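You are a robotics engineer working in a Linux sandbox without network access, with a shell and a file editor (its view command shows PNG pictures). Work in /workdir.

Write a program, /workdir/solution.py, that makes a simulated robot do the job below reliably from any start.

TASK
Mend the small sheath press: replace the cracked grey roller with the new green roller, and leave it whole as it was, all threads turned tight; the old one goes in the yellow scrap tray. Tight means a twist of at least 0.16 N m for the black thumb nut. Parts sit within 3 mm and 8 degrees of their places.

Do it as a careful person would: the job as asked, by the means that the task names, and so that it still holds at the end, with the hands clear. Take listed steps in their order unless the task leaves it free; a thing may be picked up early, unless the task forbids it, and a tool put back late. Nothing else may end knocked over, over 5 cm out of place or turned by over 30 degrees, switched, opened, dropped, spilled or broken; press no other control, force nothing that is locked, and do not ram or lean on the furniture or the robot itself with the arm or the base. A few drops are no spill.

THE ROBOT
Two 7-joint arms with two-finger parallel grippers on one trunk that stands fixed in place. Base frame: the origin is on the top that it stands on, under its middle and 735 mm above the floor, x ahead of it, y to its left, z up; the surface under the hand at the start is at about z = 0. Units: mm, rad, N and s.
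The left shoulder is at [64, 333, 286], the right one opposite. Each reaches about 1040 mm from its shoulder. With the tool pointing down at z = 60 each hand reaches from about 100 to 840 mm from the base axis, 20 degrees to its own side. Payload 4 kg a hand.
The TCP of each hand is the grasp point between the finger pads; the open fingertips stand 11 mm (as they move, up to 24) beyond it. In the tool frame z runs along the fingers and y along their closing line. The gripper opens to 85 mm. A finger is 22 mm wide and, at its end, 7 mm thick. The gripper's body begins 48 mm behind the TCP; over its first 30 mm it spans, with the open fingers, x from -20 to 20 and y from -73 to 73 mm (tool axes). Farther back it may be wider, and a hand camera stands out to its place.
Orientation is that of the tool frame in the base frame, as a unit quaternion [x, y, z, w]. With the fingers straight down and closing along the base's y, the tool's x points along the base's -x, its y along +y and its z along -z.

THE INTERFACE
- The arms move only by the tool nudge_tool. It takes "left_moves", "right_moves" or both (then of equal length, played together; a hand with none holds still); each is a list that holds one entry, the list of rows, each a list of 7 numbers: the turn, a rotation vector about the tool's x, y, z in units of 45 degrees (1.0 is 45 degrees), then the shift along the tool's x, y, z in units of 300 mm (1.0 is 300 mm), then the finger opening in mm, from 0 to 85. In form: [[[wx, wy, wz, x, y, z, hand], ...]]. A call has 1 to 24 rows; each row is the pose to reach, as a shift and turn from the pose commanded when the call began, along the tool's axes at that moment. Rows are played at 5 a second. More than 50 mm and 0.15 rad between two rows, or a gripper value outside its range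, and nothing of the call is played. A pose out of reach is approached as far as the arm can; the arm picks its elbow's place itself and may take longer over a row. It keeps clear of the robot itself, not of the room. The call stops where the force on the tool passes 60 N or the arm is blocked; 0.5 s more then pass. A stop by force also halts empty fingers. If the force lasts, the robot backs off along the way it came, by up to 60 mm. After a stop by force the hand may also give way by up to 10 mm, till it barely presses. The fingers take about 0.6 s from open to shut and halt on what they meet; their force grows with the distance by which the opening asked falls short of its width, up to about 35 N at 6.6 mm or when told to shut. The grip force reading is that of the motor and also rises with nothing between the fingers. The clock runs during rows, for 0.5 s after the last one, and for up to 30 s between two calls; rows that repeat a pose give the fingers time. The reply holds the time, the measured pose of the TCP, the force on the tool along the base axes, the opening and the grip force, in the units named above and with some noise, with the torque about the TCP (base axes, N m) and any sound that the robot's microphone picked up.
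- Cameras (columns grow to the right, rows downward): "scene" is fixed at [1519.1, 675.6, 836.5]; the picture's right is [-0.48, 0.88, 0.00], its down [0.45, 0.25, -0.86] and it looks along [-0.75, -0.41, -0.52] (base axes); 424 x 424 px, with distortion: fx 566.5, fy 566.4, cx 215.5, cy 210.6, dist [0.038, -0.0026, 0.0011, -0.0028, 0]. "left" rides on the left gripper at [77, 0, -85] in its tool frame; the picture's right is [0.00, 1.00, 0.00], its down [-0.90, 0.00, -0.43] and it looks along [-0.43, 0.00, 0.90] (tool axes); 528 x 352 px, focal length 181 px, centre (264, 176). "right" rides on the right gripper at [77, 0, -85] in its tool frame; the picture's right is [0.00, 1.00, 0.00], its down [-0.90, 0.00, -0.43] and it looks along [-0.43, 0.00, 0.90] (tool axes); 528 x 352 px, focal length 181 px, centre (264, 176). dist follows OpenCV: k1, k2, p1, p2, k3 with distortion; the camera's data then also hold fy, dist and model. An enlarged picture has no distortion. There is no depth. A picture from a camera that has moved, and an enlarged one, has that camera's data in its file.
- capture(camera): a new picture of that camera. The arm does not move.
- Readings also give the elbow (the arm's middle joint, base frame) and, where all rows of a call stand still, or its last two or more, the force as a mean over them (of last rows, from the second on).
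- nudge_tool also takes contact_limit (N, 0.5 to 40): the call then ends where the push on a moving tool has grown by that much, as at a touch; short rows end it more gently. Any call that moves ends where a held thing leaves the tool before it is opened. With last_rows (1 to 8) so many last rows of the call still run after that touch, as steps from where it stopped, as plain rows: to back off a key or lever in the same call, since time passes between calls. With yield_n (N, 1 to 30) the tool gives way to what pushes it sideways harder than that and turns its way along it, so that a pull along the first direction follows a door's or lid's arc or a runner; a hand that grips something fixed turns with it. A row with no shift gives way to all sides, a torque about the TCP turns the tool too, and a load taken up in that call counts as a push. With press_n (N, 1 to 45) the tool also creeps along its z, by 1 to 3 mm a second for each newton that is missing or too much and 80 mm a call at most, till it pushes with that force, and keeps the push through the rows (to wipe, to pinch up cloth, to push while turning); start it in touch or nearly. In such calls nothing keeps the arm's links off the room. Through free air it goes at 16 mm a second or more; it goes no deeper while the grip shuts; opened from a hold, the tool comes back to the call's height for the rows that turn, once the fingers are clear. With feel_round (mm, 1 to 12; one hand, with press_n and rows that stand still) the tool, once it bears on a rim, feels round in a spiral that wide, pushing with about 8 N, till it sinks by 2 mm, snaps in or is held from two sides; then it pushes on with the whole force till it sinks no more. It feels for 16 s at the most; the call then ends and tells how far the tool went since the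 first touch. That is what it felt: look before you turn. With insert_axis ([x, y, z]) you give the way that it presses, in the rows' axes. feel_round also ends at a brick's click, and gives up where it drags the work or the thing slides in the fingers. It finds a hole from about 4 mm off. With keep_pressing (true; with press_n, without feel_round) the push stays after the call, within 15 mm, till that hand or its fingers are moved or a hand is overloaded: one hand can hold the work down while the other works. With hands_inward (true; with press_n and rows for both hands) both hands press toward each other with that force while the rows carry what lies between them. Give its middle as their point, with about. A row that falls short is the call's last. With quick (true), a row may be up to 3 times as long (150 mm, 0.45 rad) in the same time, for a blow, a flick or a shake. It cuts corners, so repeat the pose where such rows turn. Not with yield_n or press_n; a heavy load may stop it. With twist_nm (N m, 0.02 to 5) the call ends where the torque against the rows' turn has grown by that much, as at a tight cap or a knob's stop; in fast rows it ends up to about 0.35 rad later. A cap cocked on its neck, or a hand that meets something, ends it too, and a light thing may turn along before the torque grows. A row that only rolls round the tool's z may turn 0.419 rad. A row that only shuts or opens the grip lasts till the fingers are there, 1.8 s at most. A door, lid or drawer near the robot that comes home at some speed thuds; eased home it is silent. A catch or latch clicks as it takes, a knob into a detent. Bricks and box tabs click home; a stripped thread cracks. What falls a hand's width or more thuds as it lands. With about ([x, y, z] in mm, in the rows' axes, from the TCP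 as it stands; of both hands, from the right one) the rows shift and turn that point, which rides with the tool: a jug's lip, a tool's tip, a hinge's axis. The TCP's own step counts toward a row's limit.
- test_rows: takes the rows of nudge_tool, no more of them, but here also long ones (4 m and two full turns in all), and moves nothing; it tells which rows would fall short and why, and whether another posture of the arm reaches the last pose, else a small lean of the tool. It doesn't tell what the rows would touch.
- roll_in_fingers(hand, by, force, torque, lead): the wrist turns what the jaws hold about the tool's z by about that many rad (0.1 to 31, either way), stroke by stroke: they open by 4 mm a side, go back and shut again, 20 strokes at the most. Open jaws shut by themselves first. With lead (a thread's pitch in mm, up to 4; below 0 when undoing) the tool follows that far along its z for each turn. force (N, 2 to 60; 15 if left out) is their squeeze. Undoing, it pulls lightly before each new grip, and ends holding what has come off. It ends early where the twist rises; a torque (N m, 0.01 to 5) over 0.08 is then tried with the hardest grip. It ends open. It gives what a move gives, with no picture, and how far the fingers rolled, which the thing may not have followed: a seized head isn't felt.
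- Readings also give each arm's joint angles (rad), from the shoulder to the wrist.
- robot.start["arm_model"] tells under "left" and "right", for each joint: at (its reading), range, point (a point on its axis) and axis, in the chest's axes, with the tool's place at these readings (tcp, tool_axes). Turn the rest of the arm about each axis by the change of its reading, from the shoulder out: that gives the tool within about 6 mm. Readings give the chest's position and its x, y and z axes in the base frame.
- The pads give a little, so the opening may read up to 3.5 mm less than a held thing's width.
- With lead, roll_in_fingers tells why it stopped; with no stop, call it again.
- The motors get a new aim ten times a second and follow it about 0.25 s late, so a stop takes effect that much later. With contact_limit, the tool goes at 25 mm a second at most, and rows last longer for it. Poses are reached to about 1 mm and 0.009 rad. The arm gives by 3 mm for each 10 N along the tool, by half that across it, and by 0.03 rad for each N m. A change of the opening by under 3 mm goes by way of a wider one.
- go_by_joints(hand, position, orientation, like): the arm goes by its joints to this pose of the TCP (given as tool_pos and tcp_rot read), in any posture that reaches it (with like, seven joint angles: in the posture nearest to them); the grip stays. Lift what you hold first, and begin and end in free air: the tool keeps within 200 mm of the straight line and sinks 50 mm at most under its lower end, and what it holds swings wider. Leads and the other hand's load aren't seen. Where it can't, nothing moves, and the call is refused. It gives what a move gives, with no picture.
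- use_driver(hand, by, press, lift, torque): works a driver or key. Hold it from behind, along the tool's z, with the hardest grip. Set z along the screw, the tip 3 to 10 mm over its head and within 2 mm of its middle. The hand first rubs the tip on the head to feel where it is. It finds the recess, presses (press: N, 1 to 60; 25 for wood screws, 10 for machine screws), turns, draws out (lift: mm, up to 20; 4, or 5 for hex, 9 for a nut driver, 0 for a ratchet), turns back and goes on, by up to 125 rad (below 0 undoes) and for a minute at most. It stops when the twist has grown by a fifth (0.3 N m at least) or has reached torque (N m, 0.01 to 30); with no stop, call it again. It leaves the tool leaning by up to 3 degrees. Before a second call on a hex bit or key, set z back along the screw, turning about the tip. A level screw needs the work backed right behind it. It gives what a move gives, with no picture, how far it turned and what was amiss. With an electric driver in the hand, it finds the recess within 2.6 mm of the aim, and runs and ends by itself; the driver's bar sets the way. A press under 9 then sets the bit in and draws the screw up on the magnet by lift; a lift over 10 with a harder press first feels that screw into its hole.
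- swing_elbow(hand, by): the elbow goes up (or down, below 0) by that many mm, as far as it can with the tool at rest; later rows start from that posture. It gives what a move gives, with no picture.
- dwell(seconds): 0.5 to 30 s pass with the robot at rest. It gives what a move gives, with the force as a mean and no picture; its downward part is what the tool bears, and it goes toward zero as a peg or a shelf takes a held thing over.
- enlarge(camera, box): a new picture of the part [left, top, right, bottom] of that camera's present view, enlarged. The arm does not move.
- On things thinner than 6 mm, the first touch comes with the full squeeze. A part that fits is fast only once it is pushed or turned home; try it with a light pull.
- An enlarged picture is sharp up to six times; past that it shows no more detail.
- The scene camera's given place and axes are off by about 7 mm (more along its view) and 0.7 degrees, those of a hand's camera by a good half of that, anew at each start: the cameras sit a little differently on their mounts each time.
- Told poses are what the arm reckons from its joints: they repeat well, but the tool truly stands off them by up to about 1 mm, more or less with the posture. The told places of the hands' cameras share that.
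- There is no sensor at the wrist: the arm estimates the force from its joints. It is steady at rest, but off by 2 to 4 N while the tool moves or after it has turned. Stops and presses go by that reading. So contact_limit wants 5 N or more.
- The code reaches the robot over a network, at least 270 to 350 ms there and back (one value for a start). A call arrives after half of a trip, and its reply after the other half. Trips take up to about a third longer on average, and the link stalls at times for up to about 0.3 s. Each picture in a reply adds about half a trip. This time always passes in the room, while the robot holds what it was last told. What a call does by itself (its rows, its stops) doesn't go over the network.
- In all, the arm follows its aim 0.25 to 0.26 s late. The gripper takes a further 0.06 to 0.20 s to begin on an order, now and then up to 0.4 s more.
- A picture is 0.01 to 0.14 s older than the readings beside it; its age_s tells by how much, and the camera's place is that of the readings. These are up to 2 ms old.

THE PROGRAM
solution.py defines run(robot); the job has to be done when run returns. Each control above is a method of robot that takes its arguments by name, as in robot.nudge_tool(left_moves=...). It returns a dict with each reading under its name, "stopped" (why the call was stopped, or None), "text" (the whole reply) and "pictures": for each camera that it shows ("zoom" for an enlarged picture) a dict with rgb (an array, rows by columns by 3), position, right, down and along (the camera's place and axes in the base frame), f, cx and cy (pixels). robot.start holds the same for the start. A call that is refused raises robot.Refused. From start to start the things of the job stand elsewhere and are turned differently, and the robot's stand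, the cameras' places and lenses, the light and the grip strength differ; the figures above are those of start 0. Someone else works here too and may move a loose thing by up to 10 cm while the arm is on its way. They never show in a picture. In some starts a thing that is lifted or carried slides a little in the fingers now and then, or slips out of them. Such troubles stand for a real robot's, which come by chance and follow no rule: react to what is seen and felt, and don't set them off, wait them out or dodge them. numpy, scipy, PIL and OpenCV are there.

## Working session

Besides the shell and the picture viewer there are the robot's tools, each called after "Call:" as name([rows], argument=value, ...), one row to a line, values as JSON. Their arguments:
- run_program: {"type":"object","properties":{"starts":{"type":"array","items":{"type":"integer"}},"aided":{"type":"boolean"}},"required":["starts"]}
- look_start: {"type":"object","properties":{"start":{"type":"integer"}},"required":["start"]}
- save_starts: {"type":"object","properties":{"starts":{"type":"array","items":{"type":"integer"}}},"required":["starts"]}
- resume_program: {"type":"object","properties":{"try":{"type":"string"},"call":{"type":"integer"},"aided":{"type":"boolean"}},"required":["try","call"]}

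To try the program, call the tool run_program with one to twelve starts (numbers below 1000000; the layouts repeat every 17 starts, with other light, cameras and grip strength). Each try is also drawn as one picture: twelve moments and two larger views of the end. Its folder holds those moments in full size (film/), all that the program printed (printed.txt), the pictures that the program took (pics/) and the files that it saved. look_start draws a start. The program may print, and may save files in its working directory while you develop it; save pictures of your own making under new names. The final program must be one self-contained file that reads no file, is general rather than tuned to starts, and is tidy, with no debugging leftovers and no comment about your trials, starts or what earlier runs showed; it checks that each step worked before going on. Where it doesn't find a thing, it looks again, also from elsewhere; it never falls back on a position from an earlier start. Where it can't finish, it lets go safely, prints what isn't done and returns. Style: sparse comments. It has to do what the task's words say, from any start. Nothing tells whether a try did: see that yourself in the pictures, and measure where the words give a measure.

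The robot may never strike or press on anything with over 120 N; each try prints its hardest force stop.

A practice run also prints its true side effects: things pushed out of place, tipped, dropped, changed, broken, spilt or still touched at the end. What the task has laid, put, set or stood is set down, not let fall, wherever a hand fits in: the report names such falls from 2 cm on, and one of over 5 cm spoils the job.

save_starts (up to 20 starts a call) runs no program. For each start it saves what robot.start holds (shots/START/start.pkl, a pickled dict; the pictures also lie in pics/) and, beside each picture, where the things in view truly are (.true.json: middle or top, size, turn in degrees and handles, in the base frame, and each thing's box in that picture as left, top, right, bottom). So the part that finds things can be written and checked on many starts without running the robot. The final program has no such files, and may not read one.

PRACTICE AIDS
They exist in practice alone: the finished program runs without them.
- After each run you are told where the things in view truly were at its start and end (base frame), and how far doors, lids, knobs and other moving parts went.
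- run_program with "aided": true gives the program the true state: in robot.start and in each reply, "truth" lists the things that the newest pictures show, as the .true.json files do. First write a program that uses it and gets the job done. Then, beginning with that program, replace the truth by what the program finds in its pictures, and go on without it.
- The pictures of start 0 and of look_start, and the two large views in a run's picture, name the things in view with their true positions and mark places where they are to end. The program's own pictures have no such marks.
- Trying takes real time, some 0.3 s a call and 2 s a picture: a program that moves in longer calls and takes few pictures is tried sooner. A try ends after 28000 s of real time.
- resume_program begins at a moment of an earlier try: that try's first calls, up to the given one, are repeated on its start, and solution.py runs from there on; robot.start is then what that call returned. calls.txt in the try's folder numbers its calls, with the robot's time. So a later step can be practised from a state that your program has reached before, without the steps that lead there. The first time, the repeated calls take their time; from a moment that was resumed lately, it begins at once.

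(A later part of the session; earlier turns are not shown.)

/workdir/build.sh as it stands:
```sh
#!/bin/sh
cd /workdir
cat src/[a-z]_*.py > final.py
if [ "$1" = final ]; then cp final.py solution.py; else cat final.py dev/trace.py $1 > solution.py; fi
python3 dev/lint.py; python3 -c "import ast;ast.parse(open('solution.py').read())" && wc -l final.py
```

```bash
cd /workdir && sed -i '1i\\' src/e_arm.py && sed -i '$ d' src/d_vision.py && tail -2 src/d_vision.py; head -4 src/e_arm.py; ./build.sh; grep -E "RESULT" /tmp/mock1.txt; for k in 5 9; do awk "/RESULT $((k-1)) /{f=1} /RESULT $k /{f=0} f" /tmp/mock1.txt | sed 's/array//g; s/  */ /g' | cut -c1-170 | grep -E "DROP|cannot" | uniq; done
```

```text
        if any(mount_slack):
            View.mount = View.mount @ mount_change


POSTURE = [0.5, 0.3, 0.5, 1.3, -0.2, 1.5, 0]

1612 final.py
RESULT 4 True [] 251 9
RESULT 5 False ['far nut', 'grey roller', 'green roller', 'top bar'] 245 48
RESULT 6 True ['near nut', 'near block', 'near spring'] 308 19
RESULT 7 True ['far nut', 'green roller'] 259 13
RESULT 8 True [] 249 10
 DROP far nut [-140.9 142.4 8. -63. 0. 180. ]
 DROP grey roller [-320.2 -2.9 24. 56.6 0. 0. ]
 DROP green roller [-2. 92.6 19.9 -2.7 0. 0. ]
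 DROP top bar [46. 92.5 4.9 3.2 0. 0. ]
 the top bar cannot be gripped where it lies
 DROP near nut [-121.9 170.7 14.6 113.6 90. 0. ]
 DROP near block [-117.5 143.5 15.8 135.8 0. 90. ]
 DROP near spring [-97.2 102.6 10.8 -58.1 -90. 0. ]
 the near block cannot be gripped where it lies
```

Call:
run_program(starts=[7,9], aided=true)

```text
start 7: the program ran to its end; ended at 1702 s after 539 calls; force stops 0; side effects: none; picture: runs/019_start7/film.png
truly, at the start (base frame, mm): green roller middle [797.0, 275.0, 32.0], turned 42.0 degrees; brass bearing block middle [658.0, 179.0, 138.0], turned 180.0 degrees; red rubber spring middle [657.0, 180.0, 153.0], turned 180.0 degrees; brass bearing block middle [502.0, 179.0, 138.0], turned -180.0 degrees; red rubber spring middle [502.0, 180.0, 153.0], turned 180.0 degrees; top bar middle [579.0, 179.0, 168.0], turned 180.0 degrees; black thumb nut middle [695.0, 179.0, 182.0], turned -180.0 degrees; black thumb nut middle [465.0, 179.0, 182.0], turned -180.0 degrees; cracked grey roller middle [580.0, 178.0, 108.0], turned 180.0 degrees; mangle scrap top [265.0, 169.0, 16.0], turned -180.0 degrees; yellow scrap tray middle [265.0, 168.0, 27.0], turned -180.0 degrees
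truly, at the end (base frame, mm): green roller middle [580.0, 178.0, 108.0], turned 0.0 degrees; brass bearing block middle [657.0, 179.0, 138.0], turned 180.0 degrees; red rubber spring middle [658.0, 181.0, 153.0], turned 171.0 degrees; brass bearing block middle [502.0, 179.0, 138.0], turned -180.0 degrees; red rubber spring middle [502.0, 181.0, 153.0], turned -126.0 degrees; top bar middle [579.0, 179.0, 168.0], turned 180.0 degrees; black thumb nut middle [695.0, 178.0, 182.0], turned 142.0 degrees; black thumb nut middle [465.0, 179.0, 182.0], turned 39.0 degrees; cracked grey roller middle [266.0, 169.0, 36.0], turned -90.0 degrees; mangle scrap top [265.0, 168.0, 16.0], turned -180.0 degrees; yellow scrap tray middle [265.0, 168.0, 27.0], turned -180.0 degrees; small sheath press crank middle [567.0, 180.0, 69.0], turned to 607.4 degrees (shut 0.0, open 360.0); small sheath press middle [580.0, 191.0, 98.0], turned 180.0 degrees; repair work board middle [565.0, 211.0, 17.0], turned 180.0 degrees
truly, parts that move: small sheath press crank turns from 0 (shut) to 360 (open) degrees: 20.3 at the start, 20.3 to 607.4 on the way, 607.4 at the end
1702 The press is mended.

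start 9: the program ran to its end; ended at 3089 s after 892 calls; force stops 0; side effects: none; picture: runs/019_start9/film.png
truly, at the start (base frame, mm): green roller middle [973.0, 195.0, 31.0], turned 170.0 degrees; brass bearing block middle [658.0, 179.0, 139.0], turned -180.0 degrees; red rubber spring middle [658.0, 179.0, 154.0], turned -180.0 degrees; brass bearing block middle [502.0, 179.0, 139.0], turned -180.0 degrees; red rubber spring middle [502.0, 179.0, 154.0], turned 180.0 degrees; top bar middle [580.0, 179.0, 169.0], turned -180.0 degrees; black thumb nut middle [695.0, 179.0, 182.0], turned -180.0 degrees; black thumb nut middle [465.0, 179.0, 182.0], turned -180.0 degrees; cracked grey roller middle [580.0, 178.0, 108.0], turned -180.0 degrees; mangle scrap top [265.0, 169.0, 16.0], turned -180.0 degrees; yellow scrap tray middle [265.0, 168.0, 27.0], turned -180.0 degrees
truly, at the end (base frame, mm): green roller middle [580.0, 178.0, 108.0], turned -180.0 degrees; brass bearing block middle [658.0, 179.0, 138.0], turned -180.0 degrees; red rubber spring middle [658.0, 181.0, 153.0], turned 141.0 degrees; brass bearing block middle [503.0, 179.0, 138.0], turned -180.0 degrees; red rubber spring middle [503.0, 181.0, 153.0], turned -162.0 degrees; top bar middle [581.0, 179.0, 168.0], turned -180.0 degrees; black thumb nut middle [695.0, 178.0, 182.0], turned 67.0 degrees; black thumb nut middle [465.0, 178.0, 182.0], turned -103.0 degrees; cracked grey roller middle [265.0, 168.0, 36.0], turned 90.0 degrees; mangle scrap top [265.0, 169.0, 16.0], turned 180.0 degrees; yellow scrap tray middle [265.0, 169.0, 27.0], turned 180.0 degrees; small sheath press crank middle [566.0, 180.0, 69.0], turned to 578.9 degrees (shut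 0.0, open 360.0); small sheath press middle [580.0, 191.0, 98.0], turned -180.0 degrees; repair work board middle [565.0, 211.0, 17.0], turned 180.0 degrees
truly, parts that move: small sheath press crank turns from 0 (shut) to 360 (open) degrees: 8.7 at the start, 8.7 to 578.9 on the way, 578.9 at the end
695   there is no room for the green roller
712   the green roller has slipped out
2053   the far nut has slipped out
3088 The press is mended.
```

```bash
cd /workdir; pgrep -fa mock.py; ls; ls runs | tail -8; cat /tmp/mock1.txt | tail -40; wc -l src/*
```

```text
build.sh
dev
final.py
lg
mkresume.py
mont.py
pics
runs
shots
show_truth.py
solution.py
src
src_015
src_017
start0
tr.py
vm.py
vv.py
018_start14
018_start2
018_start4
018_start7
018_start8
018_start9
019_start7
019_start9
     plan_grasp (array([ 0. ,  0. , 18.5,  0. ,  0. , -0. ]), array([695. , 179. , 200.8,   0. ,   0. ,  -0. ])) 0.0
     free_spot (array([-140.,  150.,    8.,    0.,    0.,    0.]), array([440. , 329. ,  38.5,   0. ,   0. ,  -0. ])) 0.0
taking off the top bar
     plan_grasp (array([22. ,  0. , 20.8,  0. ,  0. , -0. ]), array([602. , 179. , 189.8,   0. ,   0. ,  -0. ])) 0.0
     free_spot (array([115. , 155. ,   4.9,   0. ,   0. ,   0. ]), array([717. , 334. ,  37.7,   0. ,   0. ,  -0. ])) 0.0
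taking off the near block
     plan_grasp (array([ 0. ,  0. , 38.2,  0. ,  0. , -0. ]), array([502., 179., 156.,   0.,   0.,  -0.])) 0.0
     free_spot (array([-95., 150.,   0.,   0.,   0.,   0.]), array([485. , 329. ,  50.2,   0. ,   0. ,  -0. ])) 0.0
taking off the far block
     plan_grasp (array([ 0. ,  0. , 38.2,  0. ,  0. , -0. ]), array([658., 179., 156.,   0.,   0.,  -0.])) 0.0
     free_spot (array([-50., 150.,   0.,   0.,   0.,   0.]), array([530. , 329. ,  50.2,   0. ,   0. ,  -0. ])) 0.0
scrapping the grey roller
     plan_grasp (array([ 0.,  0., 14.,  0.,  0., -0.]), array([580., 179., 122.,   0.,   0.,  -0.])) 0.1
fitting the green roller
     plan_grasp (array([ 0.,  0., 17.,  0.,  0., -0.]), array([918.4, 200. ,  46.3,  74.7,   0. , -33. ])) 0.1
   DROP green roller [170.9  11.6  19.9  65.7   0.    0. ]
  the green roller has slipped out
looking for the green roller
fitting the green roller
     plan_grasp (array([45.,  0., 14.,  0.,  0., -0.]), array([768.8, 231.9,  45.9,  65.7,   0. ,  -3. ])) 1.1
  there is no clear way
     free_spot (array([210. ,  50. ,  19.9, 120. ,   0. ,   0. ]), array([767.5, 268. ,  45.9, 120. ,   0. ,  -0. ])) 0.2
  there is no clear way
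     free_spot (array([210. ,  50. ,  19.9, 120. ,   0. ,   0. ]), array([767.5, 268. ,  45.9, 120. ,   0. ,  -0. ])) 0.3
looking for the green roller
fitting the green roller
     plan_grasp (array([ -2.4,   0. ,  13.8,   0. , -10. ,  -0. ]), array([788.8, 231.1,  45.7, -60. , -10. ,  -0. ])) 0.1
looking for the green roller
fitting the near block
     plan_grasp (array([ 0. ,  0. , 38.2,  0. ,  0. , -0. ]), array([485. , 329. ,  50.2,   0. ,   0. ,  -0. ])) 0.0
looking for the near block
fitting the far block
     plan_grasp (array([ 0. ,  0. , 38.2,  0. ,  0. , -0. ]), array([530. , 329. ,  50.2,   0. ,   0. ,  -0. ])) 0.0
looking for the far block
fitting the top bar
     plan_grasp (array([22. ,  0. , 20.8,  0. ,  0. , -0. ]), array([717. , 334. ,  37.7,   0. ,   0. ,  -0. ])) 0.0
looking for the top bar
looking for the near block
looking for the far block
fitting the near nut
   83 src/a_head.py
  140 src/b_shapes.py
  202 src/c_models.py
  238 src/d_vision.py
  140 src/e_arm.py
   96 src/f_cell.py
  214 src/g_sight.py
  238 src/h_handle.py
  261 src/i_job.py
 1612 total
```

```bash
cd /workdir; grep -a '##' runs/019_start9/log.txt | head -100; ls runs/019_start9 | head -20
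```

```text
   44.9 ## looking for the green roller
   60.3 ## looking for the scrap tray
   77.6 ## taking off the near nut
  321.7 ## taking off the far nut
  560.6 ## taking off the top bar
  586.5 ## taking off the near block
  611.0 ## taking off the far block
  635.5 ## scrapping the grey roller
  670.5 ## fitting the green roller
  695.2 ##   there is no room for the green roller
  712.6 ##   the green roller has slipped out
  720.2 ## looking for the green roller
  729.6 ## fitting the green roller
  767.9 ## looking for the green roller
  773.1 ## fitting the near block
  806.5 ## looking for the near block
  812.2 ## fitting the far block
  863.6 ## looking for the far block
  869.1 ## fitting the top bar
  901.6 ## looking for the top bar
  933.1 ## looking for the near block
  953.7 ## looking for the far block
  970.4 ## fitting the near nut
 1005.8 ## looking for the near nut
 1015.9 ## fitting the far nut
 1051.7 ## looking for the far nut
 1059.5 ## running down the near nut
 1266.1 ## running down the far nut
 1454.0 ## tightening the near nut
 1479.7 ## looking for the near nut
 1485.0 ## tightening the far nut
 1511.5 ## looking for the far nut
 1517.0 ## looking for the near nut
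 1525.2 ## looking for the far nut
 1533.1 ## looking for the top bar
 1541.0 ## looking for the near block
 1562.9 ## looking for the far block
 1577.3 ## looking for the green roller
 1595.8 ## looking for the scrap tray
 1608.5 ## looking for the grey roller
 1623.5 ## taking off the near nut
 1863.7 ## taking off the far nut
 2053.8 ##   the far nut has slipped out
 2055.6 ## looking for the far nut
 2063.4 ## taking off the top bar
 2093.4 ## fitting the far block
 2121.7 ## looking for the far block
 2127.4 ## fitting the top bar
 2159.2 ## looking for the top bar
 2164.7 ## looking for the near block
 2175.3 ## looking for the far block
 2185.2 ## taking off the top bar
 2220.2 ## fitting the far block
 2247.7 ## looking for the far block
 2253.3 ## fitting the top bar
 2285.9 ## looking for the top bar
 2291.4 ## looking for the near block
 2312.1 ## looking for the far block
 2322.1 ## fitting the top bar
 2350.8 ## looking for the top bar
 2356.2 ## looking for the near block
 2374.3 ## looking for the far block
 2389.2 ## fitting the top bar
 2418.8 ## looking for the top bar
 2424.2 ## looking for the near block
 2440.3 ## looking for the far block
 2454.9 ## fitting the near nut
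 2489.8 ## looking for the near nut
 2497.4 ## fitting the far nut
 2532.2 ## looking for the far nut
 2540.0 ## running down the near nut
 2716.5 ## running down the far nut
 2891.5 ## tightening the near nut
 2919.9 ## looking for the near nut
 2926.9 ## tightening the far nut
 2958.9 ## looking for the far nut
 2964.2 ## looking for the near nut
 2976.1 ## looking for the far nut
 2984.6 ## looking for the top bar
 2996.5 ## looking for the near block
 3020.3 ## looking for the far block
 3035.1 ## looking for the green roller
 3057.5 ## looking for the scrap tray
 3066.6 ## looking for the grey roller
 3088.4 ## The press is mended.
calls.txt
film
film.png
log.txt
pics
printed.txt
solution.py
v0005.pkl
v0006.pkl
v0009.pkl
v0010.pkl
v0011.pkl
v0012.pkl
v0014.pkl
v0017.pkl
v0019.pkl
v0021.pkl
v0023.pkl
v0025.pkl
v0026.pkl
```

```bash
cd /workdir; cat src/a_head.py src/b_shapes.py src/c_models.py
```

```text
import copy
import functools
import itertools

import cv2
import numpy as np
from scipy.spatial.transform import Rotation

X, Y, Z = np.eye(3)
CHANCE = np.random.default_rng(0)


def turn(vector):
    return Rotation.from_rotvec(vector).as_matrix()


def turn_vector(matrix):
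    return Rotation.from_matrix(matrix).as_rotvec()


def frame(place=(0, 0, 0), axes=np.eye(3)):
    pose = np.eye(4)
    pose[:3, :3], pose[:3, 3] = axes, place
    return pose


def shift(x=0.0, y=0.0, z=0.0):
    return frame((x, y, z))


def spin(axis, degrees):
    return frame(axes=turn(axis * np.radians(degrees)))


def turn_about(point, vector):
    return frame(point, turn(vector)) @ frame(-np.asarray(point))


def raised(pose, by):
    return shift(z=by) @ pose


def inverse(pose):
    return np.linalg.inv(pose)


def apply(pose, points):
    return np.asarray(points) @ pose[:3, :3].T + pose[:3, 3]


def norm(vectors):
    return np.linalg.norm(vectors, axis=-1)


def unit(vectors):
    return vectors / (norm(vectors)[..., None] + 1e-12)


def angle(a, b):
    return np.degrees(np.arccos(np.clip((unit(a) * unit(b)).sum(-1), -1, 1)))


def spread(low, high, step):
    count = max(int((high - low) / step), 1)
    return low + (high - low) * (np.arange(count) + 0.5) / count


def grid(step, *halves):
    axes = [np.arange(-(half // step), half // step + 1) * float(step) for half in halves]
    return np.stack(np.meshgrid(*axes), -1).reshape(-1, len(halves))


def padded(points, margin):
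    return np.concatenate([points - margin, points + margin])


def sides(*span):
    return [np.multiply(span, sign) for sign in (-1, 1)]


def about(half):
    return -half, half


class Box:
    def __init__(self, x, y, z, colour=None, sharp=True):
        self.low, self.high = np.sort([x, y, z], axis=1).T.astype(float)
        self.colour, self.sharp = colour, sharp

    def edges(self, eye, step):
        for k in range(3):
            i, j = (k + 1) % 3, (k + 2) % 3
            along = spread(self.low[k], self.high[k], step)
            for a, b in itertools.product((self.low[i], self.high[i]), (self.low[j], self.high[j])):
                points = np.empty((len(along), 3))
                points[:, k], points[:, i], points[:, j] = along, a, b
                yield points, np.tile(np.eye(3)[k], (len(along), 1))

    def entry(self, eye, rays):
        """The part of each ray's length at which it enters the shape, or infinity."""
        a, b = (self.low - eye) / rays, (self.high - eye) / rays
        near, far = np.minimum(a, b).max(1), np.maximum(a, b).min(1)
        return np.where((near < far) & (far > 0), near, np.inf)

    def gap(self, points):
        beyond = np.maximum(self.low - points, points - self.high)
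        return norm(np.maximum(beyond, 0)) + np.minimum(beyond.max(-1), 0)


class Rod(Box):
    """A cylinder along the given axis that fills its box."""

    def __init__(self, axis, radius, span, colour=None, at=(0, 0, 0), bore=0, bevel=0.0, sharp=True):
        limits = [np.add(at[k], span if k == axis else (-radius, radius)) for k in range(3)]
        super().__init__(*limits, colour, sharp)
        self.k, self.radius, self.bore, self.bevel = axis, radius, bore, bevel
        self.axis = np.eye(3)[axis]
        self.middle = (self.low + self.high) / 2
        self.half = (self.high - self.low)[axis] / 2

    def edges(self, eye, step):
        u, v = np.roll(self.axis, 1), np.roll(self.axis, 2)
        rims = [(self.radius - self.bevel / 2, self.half - self.bevel / 2)] + [(self.bore, self.half)] * bool(self.bore)
        for (radius, half), end in itertools.product(rims, (-1, 1)):
            a = spread(0, 2 * np.pi, min(step / radius, 0.6))[:, None]
            yield self.middle + end * half * self.axis + radius * (np.cos(a) * u + np.sin(a) * v), np.cos(a) * v - np.sin(a) * u
        out = (eye - self.middle) * (1 - self.axis)
        if norm(out) > self.radius:
            along = spread(self.bevel - self.half, self.half - self.bevel, step)[:, None] * self.axis
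            for side in (-1, 1):
                radial = turn(side * np.arccos(self.radius / norm(out)) * self.axis) @ unit(out)
                yield self.middle + self.radius * radial + along, np.tile(self.axis, (len(along), 1))

    def entry(self, eye, rays):
        start = eye - self.middle
        o, d = start * (1 - self.axis), rays * (1 - self.axis)
        a, b = (d * d).sum(1), d @ o
        square = b * b - a * (o @ o - (self.radius - self.bevel / 2) ** 2)
        root = np.sqrt(np.maximum(square, 0))
        ends = (np.array([[-1], [1]]) * (self.half - self.bevel / 2) - start[self.k]) / rays[:, self.k]
        near, far = np.maximum((-b - root) / a, ends.min(0)), np.minimum((-b + root) / a, ends.max(0))
        return np.where((square > 0) & (near < far) & (far > 0), near, np.inf)

    def gap(self, points):
        local = points - self.middle
        beyond = np.stack([norm(local * (1 - self.axis)) - self.radius, abs(local[..., self.k]) - self.half], -1)
        return norm(np.maximum(beyond, 0)) + np.minimum(beyond.max(-1), 0)


class Seam(Box):
    """A line on a surface: a box with no thickness."""

    def edges(self, eye, step):
        length = norm(self.high - self.low)
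        along = spread(0, length, step)[:, None]
        tangent = (self.high - self.low) / length
        yield self.low + along * tangent, np.tile(tangent, (len(along), 1))


@functools.lru_cache(None)
def skeleton(shapes):
    lines = [points for shape in shapes for eye in 1e4 * np.eye(3) for points, _ in shape.edges(eye, 6)]
    return np.unique(np.concatenate(lines).round(1), axis=0)


class Thing:
    def __init__(self, shapes, pose):
        self.shapes, self.pose = shapes, pose

    @property
    def place(self):
        return self.pose[:3, 3]

    @property
    def points(self):
        return apply(self.pose, skeleton(tuple(self.shapes)))

    @property
    def size(self):
        return np.ptp(skeleton(tuple(self.shapes)), axis=0)

    @property
    def middle(self):
        return apply(self.pose, skeleton(tuple(self.shapes)).min(0) + self.size / 2)

    def at(self, pose):
        twin = copy.copy(self)
        twin.pose = pose
        return twin

    def entry(self, eye, points):
        back = inverse(self.pose)
        eye = apply(back, eye)
        rays = apply(back, points) - eye + 1e-7
        return np.array([shape.entry(eye, rays) for shape in self.shapes])

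    def hides(self, eye, points):
        return (1 - self.entry(eye, points).min(0)) * norm(points - eye) > 0.5

    def edges(self, eye, step):
        local_eye = apply(inverse(self.pose), eye)
        pairs = [pair for shape in self.shapes if shape.sharp for pair in shape.edges(local_eye, step)]
        points, tangents = (np.concatenate(column) for column in zip((np.empty((0, 3)),) * 2, *pairs))
        points, tangents = apply(self.pose, points), tangents @ self.pose[:3, :3].T
        shown = ~self.hides(eye, points)
        return points[shown], tangents[shown]

    def gap(self, points):
        local = apply(inverse(self.pose), points)
        return np.min([shape.gap(local) for shape in self.shapes], axis=0)

    def clear_of(self, others, margin):
        mine = self.points
        low, high = mine.min(0) - margin - 5, mine.max(0) + margin + 5
        for other in others:
            theirs = other.points
            if (theirs.min(0) > high).any() or (theirs.max(0) < low).any():
                continue
            theirs = theirs[((theirs > low) & (theirs < high)).all(1)]
            if other.gap(mine).min() < margin or self.gap(theirs).min(initial=margin) < margin:
                return False
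        return True



# The press's frame has its origin on the work board, x along the rollers and the feed table towards +y.
STUD_X, SLOT_X, STUD_TOP, FRAME_TOP = 115, 78, 172, 117.7
PRESS = (
    [Box(x, y, (12, FRAME_TOP), 'blue') for x in sides(72.2, 83.8) for y in sides(12, 31.8)]
    + [Box(x, y, (102, FRAME_TOP), 'blue') for x in sides(84.2, 104.2) for y in sides(22.3, 31.8)]
    + [Box(x, about(31.8), (102, FRAME_TOP), 'blue') for x in sides(104.2, 125.8)]
    + [Box(about(109), about(49.8), (0, 12), 'blue'), Box(about(71), (24, 74), (74.6, 75.6), 'steel')]
    + [Rod(2, 4, (FRAME_TOP, STUD_TOP), at=(x, 0, 0), bevel=1) for x in about(STUD_X)]
    + [Rod(0, 20, about(66), 'steel', at=(0, 0, 56), bevel=1.5)]
)
FITTED_PARTS = (
    [Box(about(132), about(13), (151.5, 161.5), 'steel'), Rod(0, 20, about(66), 'grey', at=(0, 0, 96))]
    + [Rod(2, 14.6, (167, 178), 'black', at=(x, 0, 0)) for x in about(STUD_X)]
)
BOARD = Box((-415, 385), (-136, 199), (-12, 0), 'board')
GROUND = [BOARD, Box((-500, 600), (-300, 210), (-40, -12))]
CHOCKS_AND_AXLE = [Box(about(120), about(62), (0, 12)), Rod(0, 10, (-134, -84), at=(0, 0, 56))]
PEGS = [Box(x, y, (0, 22)) for x in ((278, 286), (306, 314)) for y in sides(73, 81)]
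CRANK_CIRCLE = [Rod(0, 48, (-182, -126), at=(0, 0, 56))]
LEAFLET_EDGE = -150
LEAFLET = [Box((-220, 400), (LEAFLET_EDGE - 25 * k - 40, LEAFLET_EDGE - 25 * k), (90 * k - 12, 90 * k + 78)) for k in range(3)]
DOWN = spin(X, 180)
MOST_LEAN = 57


def fingertip(opening):
    return np.interp(opening, [0, 20, 30, 45, 60, 72, 85], [23.7, 23.8, 23.4, 21.6, 18.7, 15.5, 10.9])


@functools.lru_cache(None)
def hand(opening):
    half, tip = opening / 2, fingertip(opening)
    boxes = [(about(11), y, (tip - 37.3, tip - 3)) for y in sides(half, half + 6.6)]
    boxes += [(about(8), y, (tip - 3, tip)) for y in sides(half, half + 6.6)]
    boxes += [(about(7.5), y, (tip - 37.3, tip - 8)) for y in sides(half + 6.6, half + 14)]
    boxes += [(about(14), y, (-48, tip - 36)) for y in sides(half + 3, half + 31)]
    boxes += [(about(20), about(73), (-80, -48)), (about(42), about(45), (-300, -62)), ((40, 100), about(25), (-120, -72))]
    return Thing([Box(*limits, sharp=False) for limits in boxes], np.eye(4))


def pad_seams(opening):
    half, tip = opening / 2, fingertip(opening)
    seams = []
    for sign in (-1, 1):
        inner, rubber, outer = sign * (half + np.array([0, 1.6, 6.6]))
        seams += [Seam((x, x), (y, y), (tip - 37.3, tip - 5)) for x, y in ((11, rubber), (11, outer), (-10.9, inner))]
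        seams += [Seam(about(7), (inner, inner), (tip, tip)), Seam((11, 11), (rubber, outer), (tip - 37.3, tip - 37.3))]
    return seams


def lean_of(tools):
    return angle(tools[..., :3, 2], -Z)


def lowest_of_hand(tools, opening):
    up = tools[..., 2, :3]
    return tools[..., 2, 3] + np.min([np.minimum(up * box.low, up * box.high).sum(-1) for box in hand(round(opening)).shapes], axis=0)


class Part(Thing):
    """A loose thing, which has its z up when it is upright.

    It is gripped along its y, where it is `width` wide, at the height `contact`, with the TCP `depth` short of that.
    On the way down to its seat it first meets the press with its origin at the height `mouth`."""

    width = thickness = contact = depth = offset = 0
    fitting_lean, turn_step = 12, 20
    slack = (3, 3, 1, 1.5, 1.5, 0)
    topples = [np.eye(4)]
    leans, alongs, asides, shallows, crosswise = range(-180, 180, 5), [0], range(-6, 7, 3), (-3, 0, 3), [0]

    def __init__(self, name, seat=None, spot=None, hint=(0, 0)):
        self.name, self.seat, self.spot = name, seat, spot
        self.pose, self.sure, self.hint, self.misses = None, False, hint, 0
        self.rests = [raised(pose, -self.at(pose).points[:, 2].min()) for pose in self.topples]
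        choices = np.array(list(itertools.product(self.leans, self.alongs, self.asides, self.shallows, self.crosswise)))
        self.grasps = np.array([self.grasp(*choice) for choice in choices])
        self.widths = np.where(choices[:, 4], self.thickness, self.width)
        self.regrasps = np.full(len(choices), 4)
        for rest in reversed(self.rests):
            tools = rest @ self.grasps
            self.regrasps[(lean_of(tools) < MOST_LEAN) & (lowest_of_hand(tools, self.width) > 0.5)] = 1 + self.quarter_turns(rest)
        self.regrasps[self.suits_fitting(self.grasps)] = 0
        self.costs = 10 * self.regrasps + abs(choices) @ [1 / 20, 1 / 14, 1 / 4, 1 / 3, 0]

    @staticmethod
    def quarter_turns(rest):
        return round(angle(rest[:3, 2], Z) / 90)

    def grasp(self, lean=0, along=0, aside=0, shallow=0, crosswise=0):
        """A pose of the tool in its frame."""
        return (shift(self.offset + along, 0, self.contact) @ spin(Z, crosswise) @ spin(Y, lean)
                @ shift(aside, 0, self.depth + shallow) @ DOWN)

    def suits_fitting(self, grasps):
        return (lean_of(grasps) < self.fitting_lean) & (abs(grasps[..., 1, 1]) > 0.9)

    def twins(self):
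        """The changes of its frame that leave it looking the same."""
        return [np.eye(4), spin(Z, 180)]

    def guises(self):
        return [self.at(self.pose)]

    def level_poses(self):
        """The ways in which it may lie on level ground."""
        return [spin(Z, yaw) @ rest for rest in self.rests for yaw in range(0, 180, self.turn_step)]

    def attitudes(self, slanted=0):
        """Its level poses and so many slanted ones for each, all round its present middle."""
        centred = frame(-self.at(np.eye(4)).middle)
        slants = [np.zeros(3)] + [None] * slanted
        return [frame(self.middle, turn(CHANCE.normal(0, 0.35, 3) if slant is None else slant) @ pose[:3, :3]) @ centred
                for pose in self.level_poses() for slant in slants]

    def way_in(self):
        """Its poses on the way to its seat, each with the height above it at which it counts as stuck."""
        return [(shift(z=self.mouth - self.seat[2, 3] + 5), 0), (shift(z=-1.5), 5.5)]


class Nut(Part):
    shapes = [Rod(2, 14.65, (-3, 8), 'black', bore=4), Rod(2, 9, (-8, -3), 'black', bore=4)]
    width, contact, depth, mouth = 29.5, 2.5, 16, STUD_TOP + 8
    topples = [spin(Y, tip) for tip in (0, 90, -90, 180)]
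    pitch, thread_start = 1.25, 177.6
    threaded = tight = False

    def twins(self):
        return [spin(Z, yaw) for yaw in range(0, 360, 10)]

    def way_in(self):
        return [super().way_in()[0], (shift(z=self.thread_start - self.seat[2, 3] - 2), 6)]


class Spring(Part):
    shapes = [Rod(2, 10.8, about(10), 'red', bore=5, bevel=1)]
    width, contact, depth, mouth = 21.6, 0, 17, 158.3
    topples, leans = Nut.topples[:3], range(-90, 91, 5)

    def twins(self):
        return [spin(X, flip) @ spin(Z, yaw) for flip in (0, 180) for yaw in range(0, 360, 10)]


class Bar(Part):
    shapes = [Box(about(132), about(13), about(4.9), 'steel')] + [Rod(2, 5.2, about(4.9), at=(x, 0, 0)) for x in about(STUD_X)]
    width, contact, depth, mouth = 26, 2.8, 18, STUD_TOP + 5
    slack, turn_step = (3, 3, 1, 2, 0.5, 2), 3
    leans, alongs, asides, shallows = range(-40, 41, 10), range(-80, 41, 20), [0], (0, 2)
    offset = 22  # This brings one of its holes under the camera.


class Block(Part):
    bare = (
        [Box(x, about(15.75), (5.15, 25.9), 'brass') for x in sides(7.1, 10.5)]
        + [Box(about(7.1), about(10.1), (0, 25.9), 'brass'), Rod(2, 3.5, (25.9, 42.3), 'brass')]
    )
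    shapes = sprung = bare + [Rod(2, 11.3, (25.9, 46), 'red', sharp=False)]
    width, thickness, contact, depth, mouth = 31.8, 21.2, 20.2, 18, FRAME_TOP
    slack, turn_step = (3, 3, 1, 4, 4, 5), 15
    topples = Spring.topples + [spin(X, 90), spin(X, -90)]
    leans, asides, shallows, crosswise = range(-150, 151, 5), (-4, 0, 4), (-6, -3, 0, 3), (0, 90)
    spring_seat = shift(z=36)

    def __init__(self, name, seat, spot):
        super().__init__(f'{name} block', seat, spot)
        self.spring = Spring(f'{name} spring', seat @ self.spring_seat, spot)

    def guises(self):
        guises = [self.at(self.pose), self.at(self.pose)]
        guises[0].shapes, guises[1].shapes = self.sprung, self.bare
        return guises

    def way_in(self):
        """Its foot goes in leaning outwards, to pass the roller's shoulder."""
        out = np.sign(self.seat[0, 3])
        lean = turn_about(5 * Z, -out * np.radians(8) * Y)
        return [(shift(z=17) @ lean, 0), (shift(z=4.5) @ lean, 2), (shift(out, 0, 1.5) @ lean, 1.7), (shift(0.5 * out, 0, -1), 5)]


class Roller(Part):
    width, contact, depth, mouth = 40, 0, 14, FRAME_TOP + 10
    slack, turn_step, fitting_lean = (3, 3, 2, 0, 3, 3), 5, 32
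    leans, alongs, asides, shallows = range(-45, 46, 5), range(-45, 46, 15), [0], (0, 3, 5)

    def __init__(self, colour, *places):
        self.shapes = [Rod(0, 19.9, about(66), colour, bevel=1.5), Rod(0, 13, about(71.2)), Rod(0, 9.9, about(83.5))]
        super().__init__(f'{colour} roller', *places)

    def twins(self):
        return [twin @ spin(X, roll) for twin in super().twins() for roll in range(-45, 46, 3)]


class Tray(Part):
    shapes = (
        [Box(about(92), about(107), (0, 4), 'yellow', sharp=False)]
        + [Box(x, about(110), (0, 30), 'yellow') for x in sides(92, 95)]
        + [Box(about(95), y, (0, 30), 'yellow') for y in sides(107, 110)]
    )
    slack, turn_step, floor = (3, 3, 1, 1.5, 1.5, 5), 4, 4
    leans = asides = shallows = [0]
```

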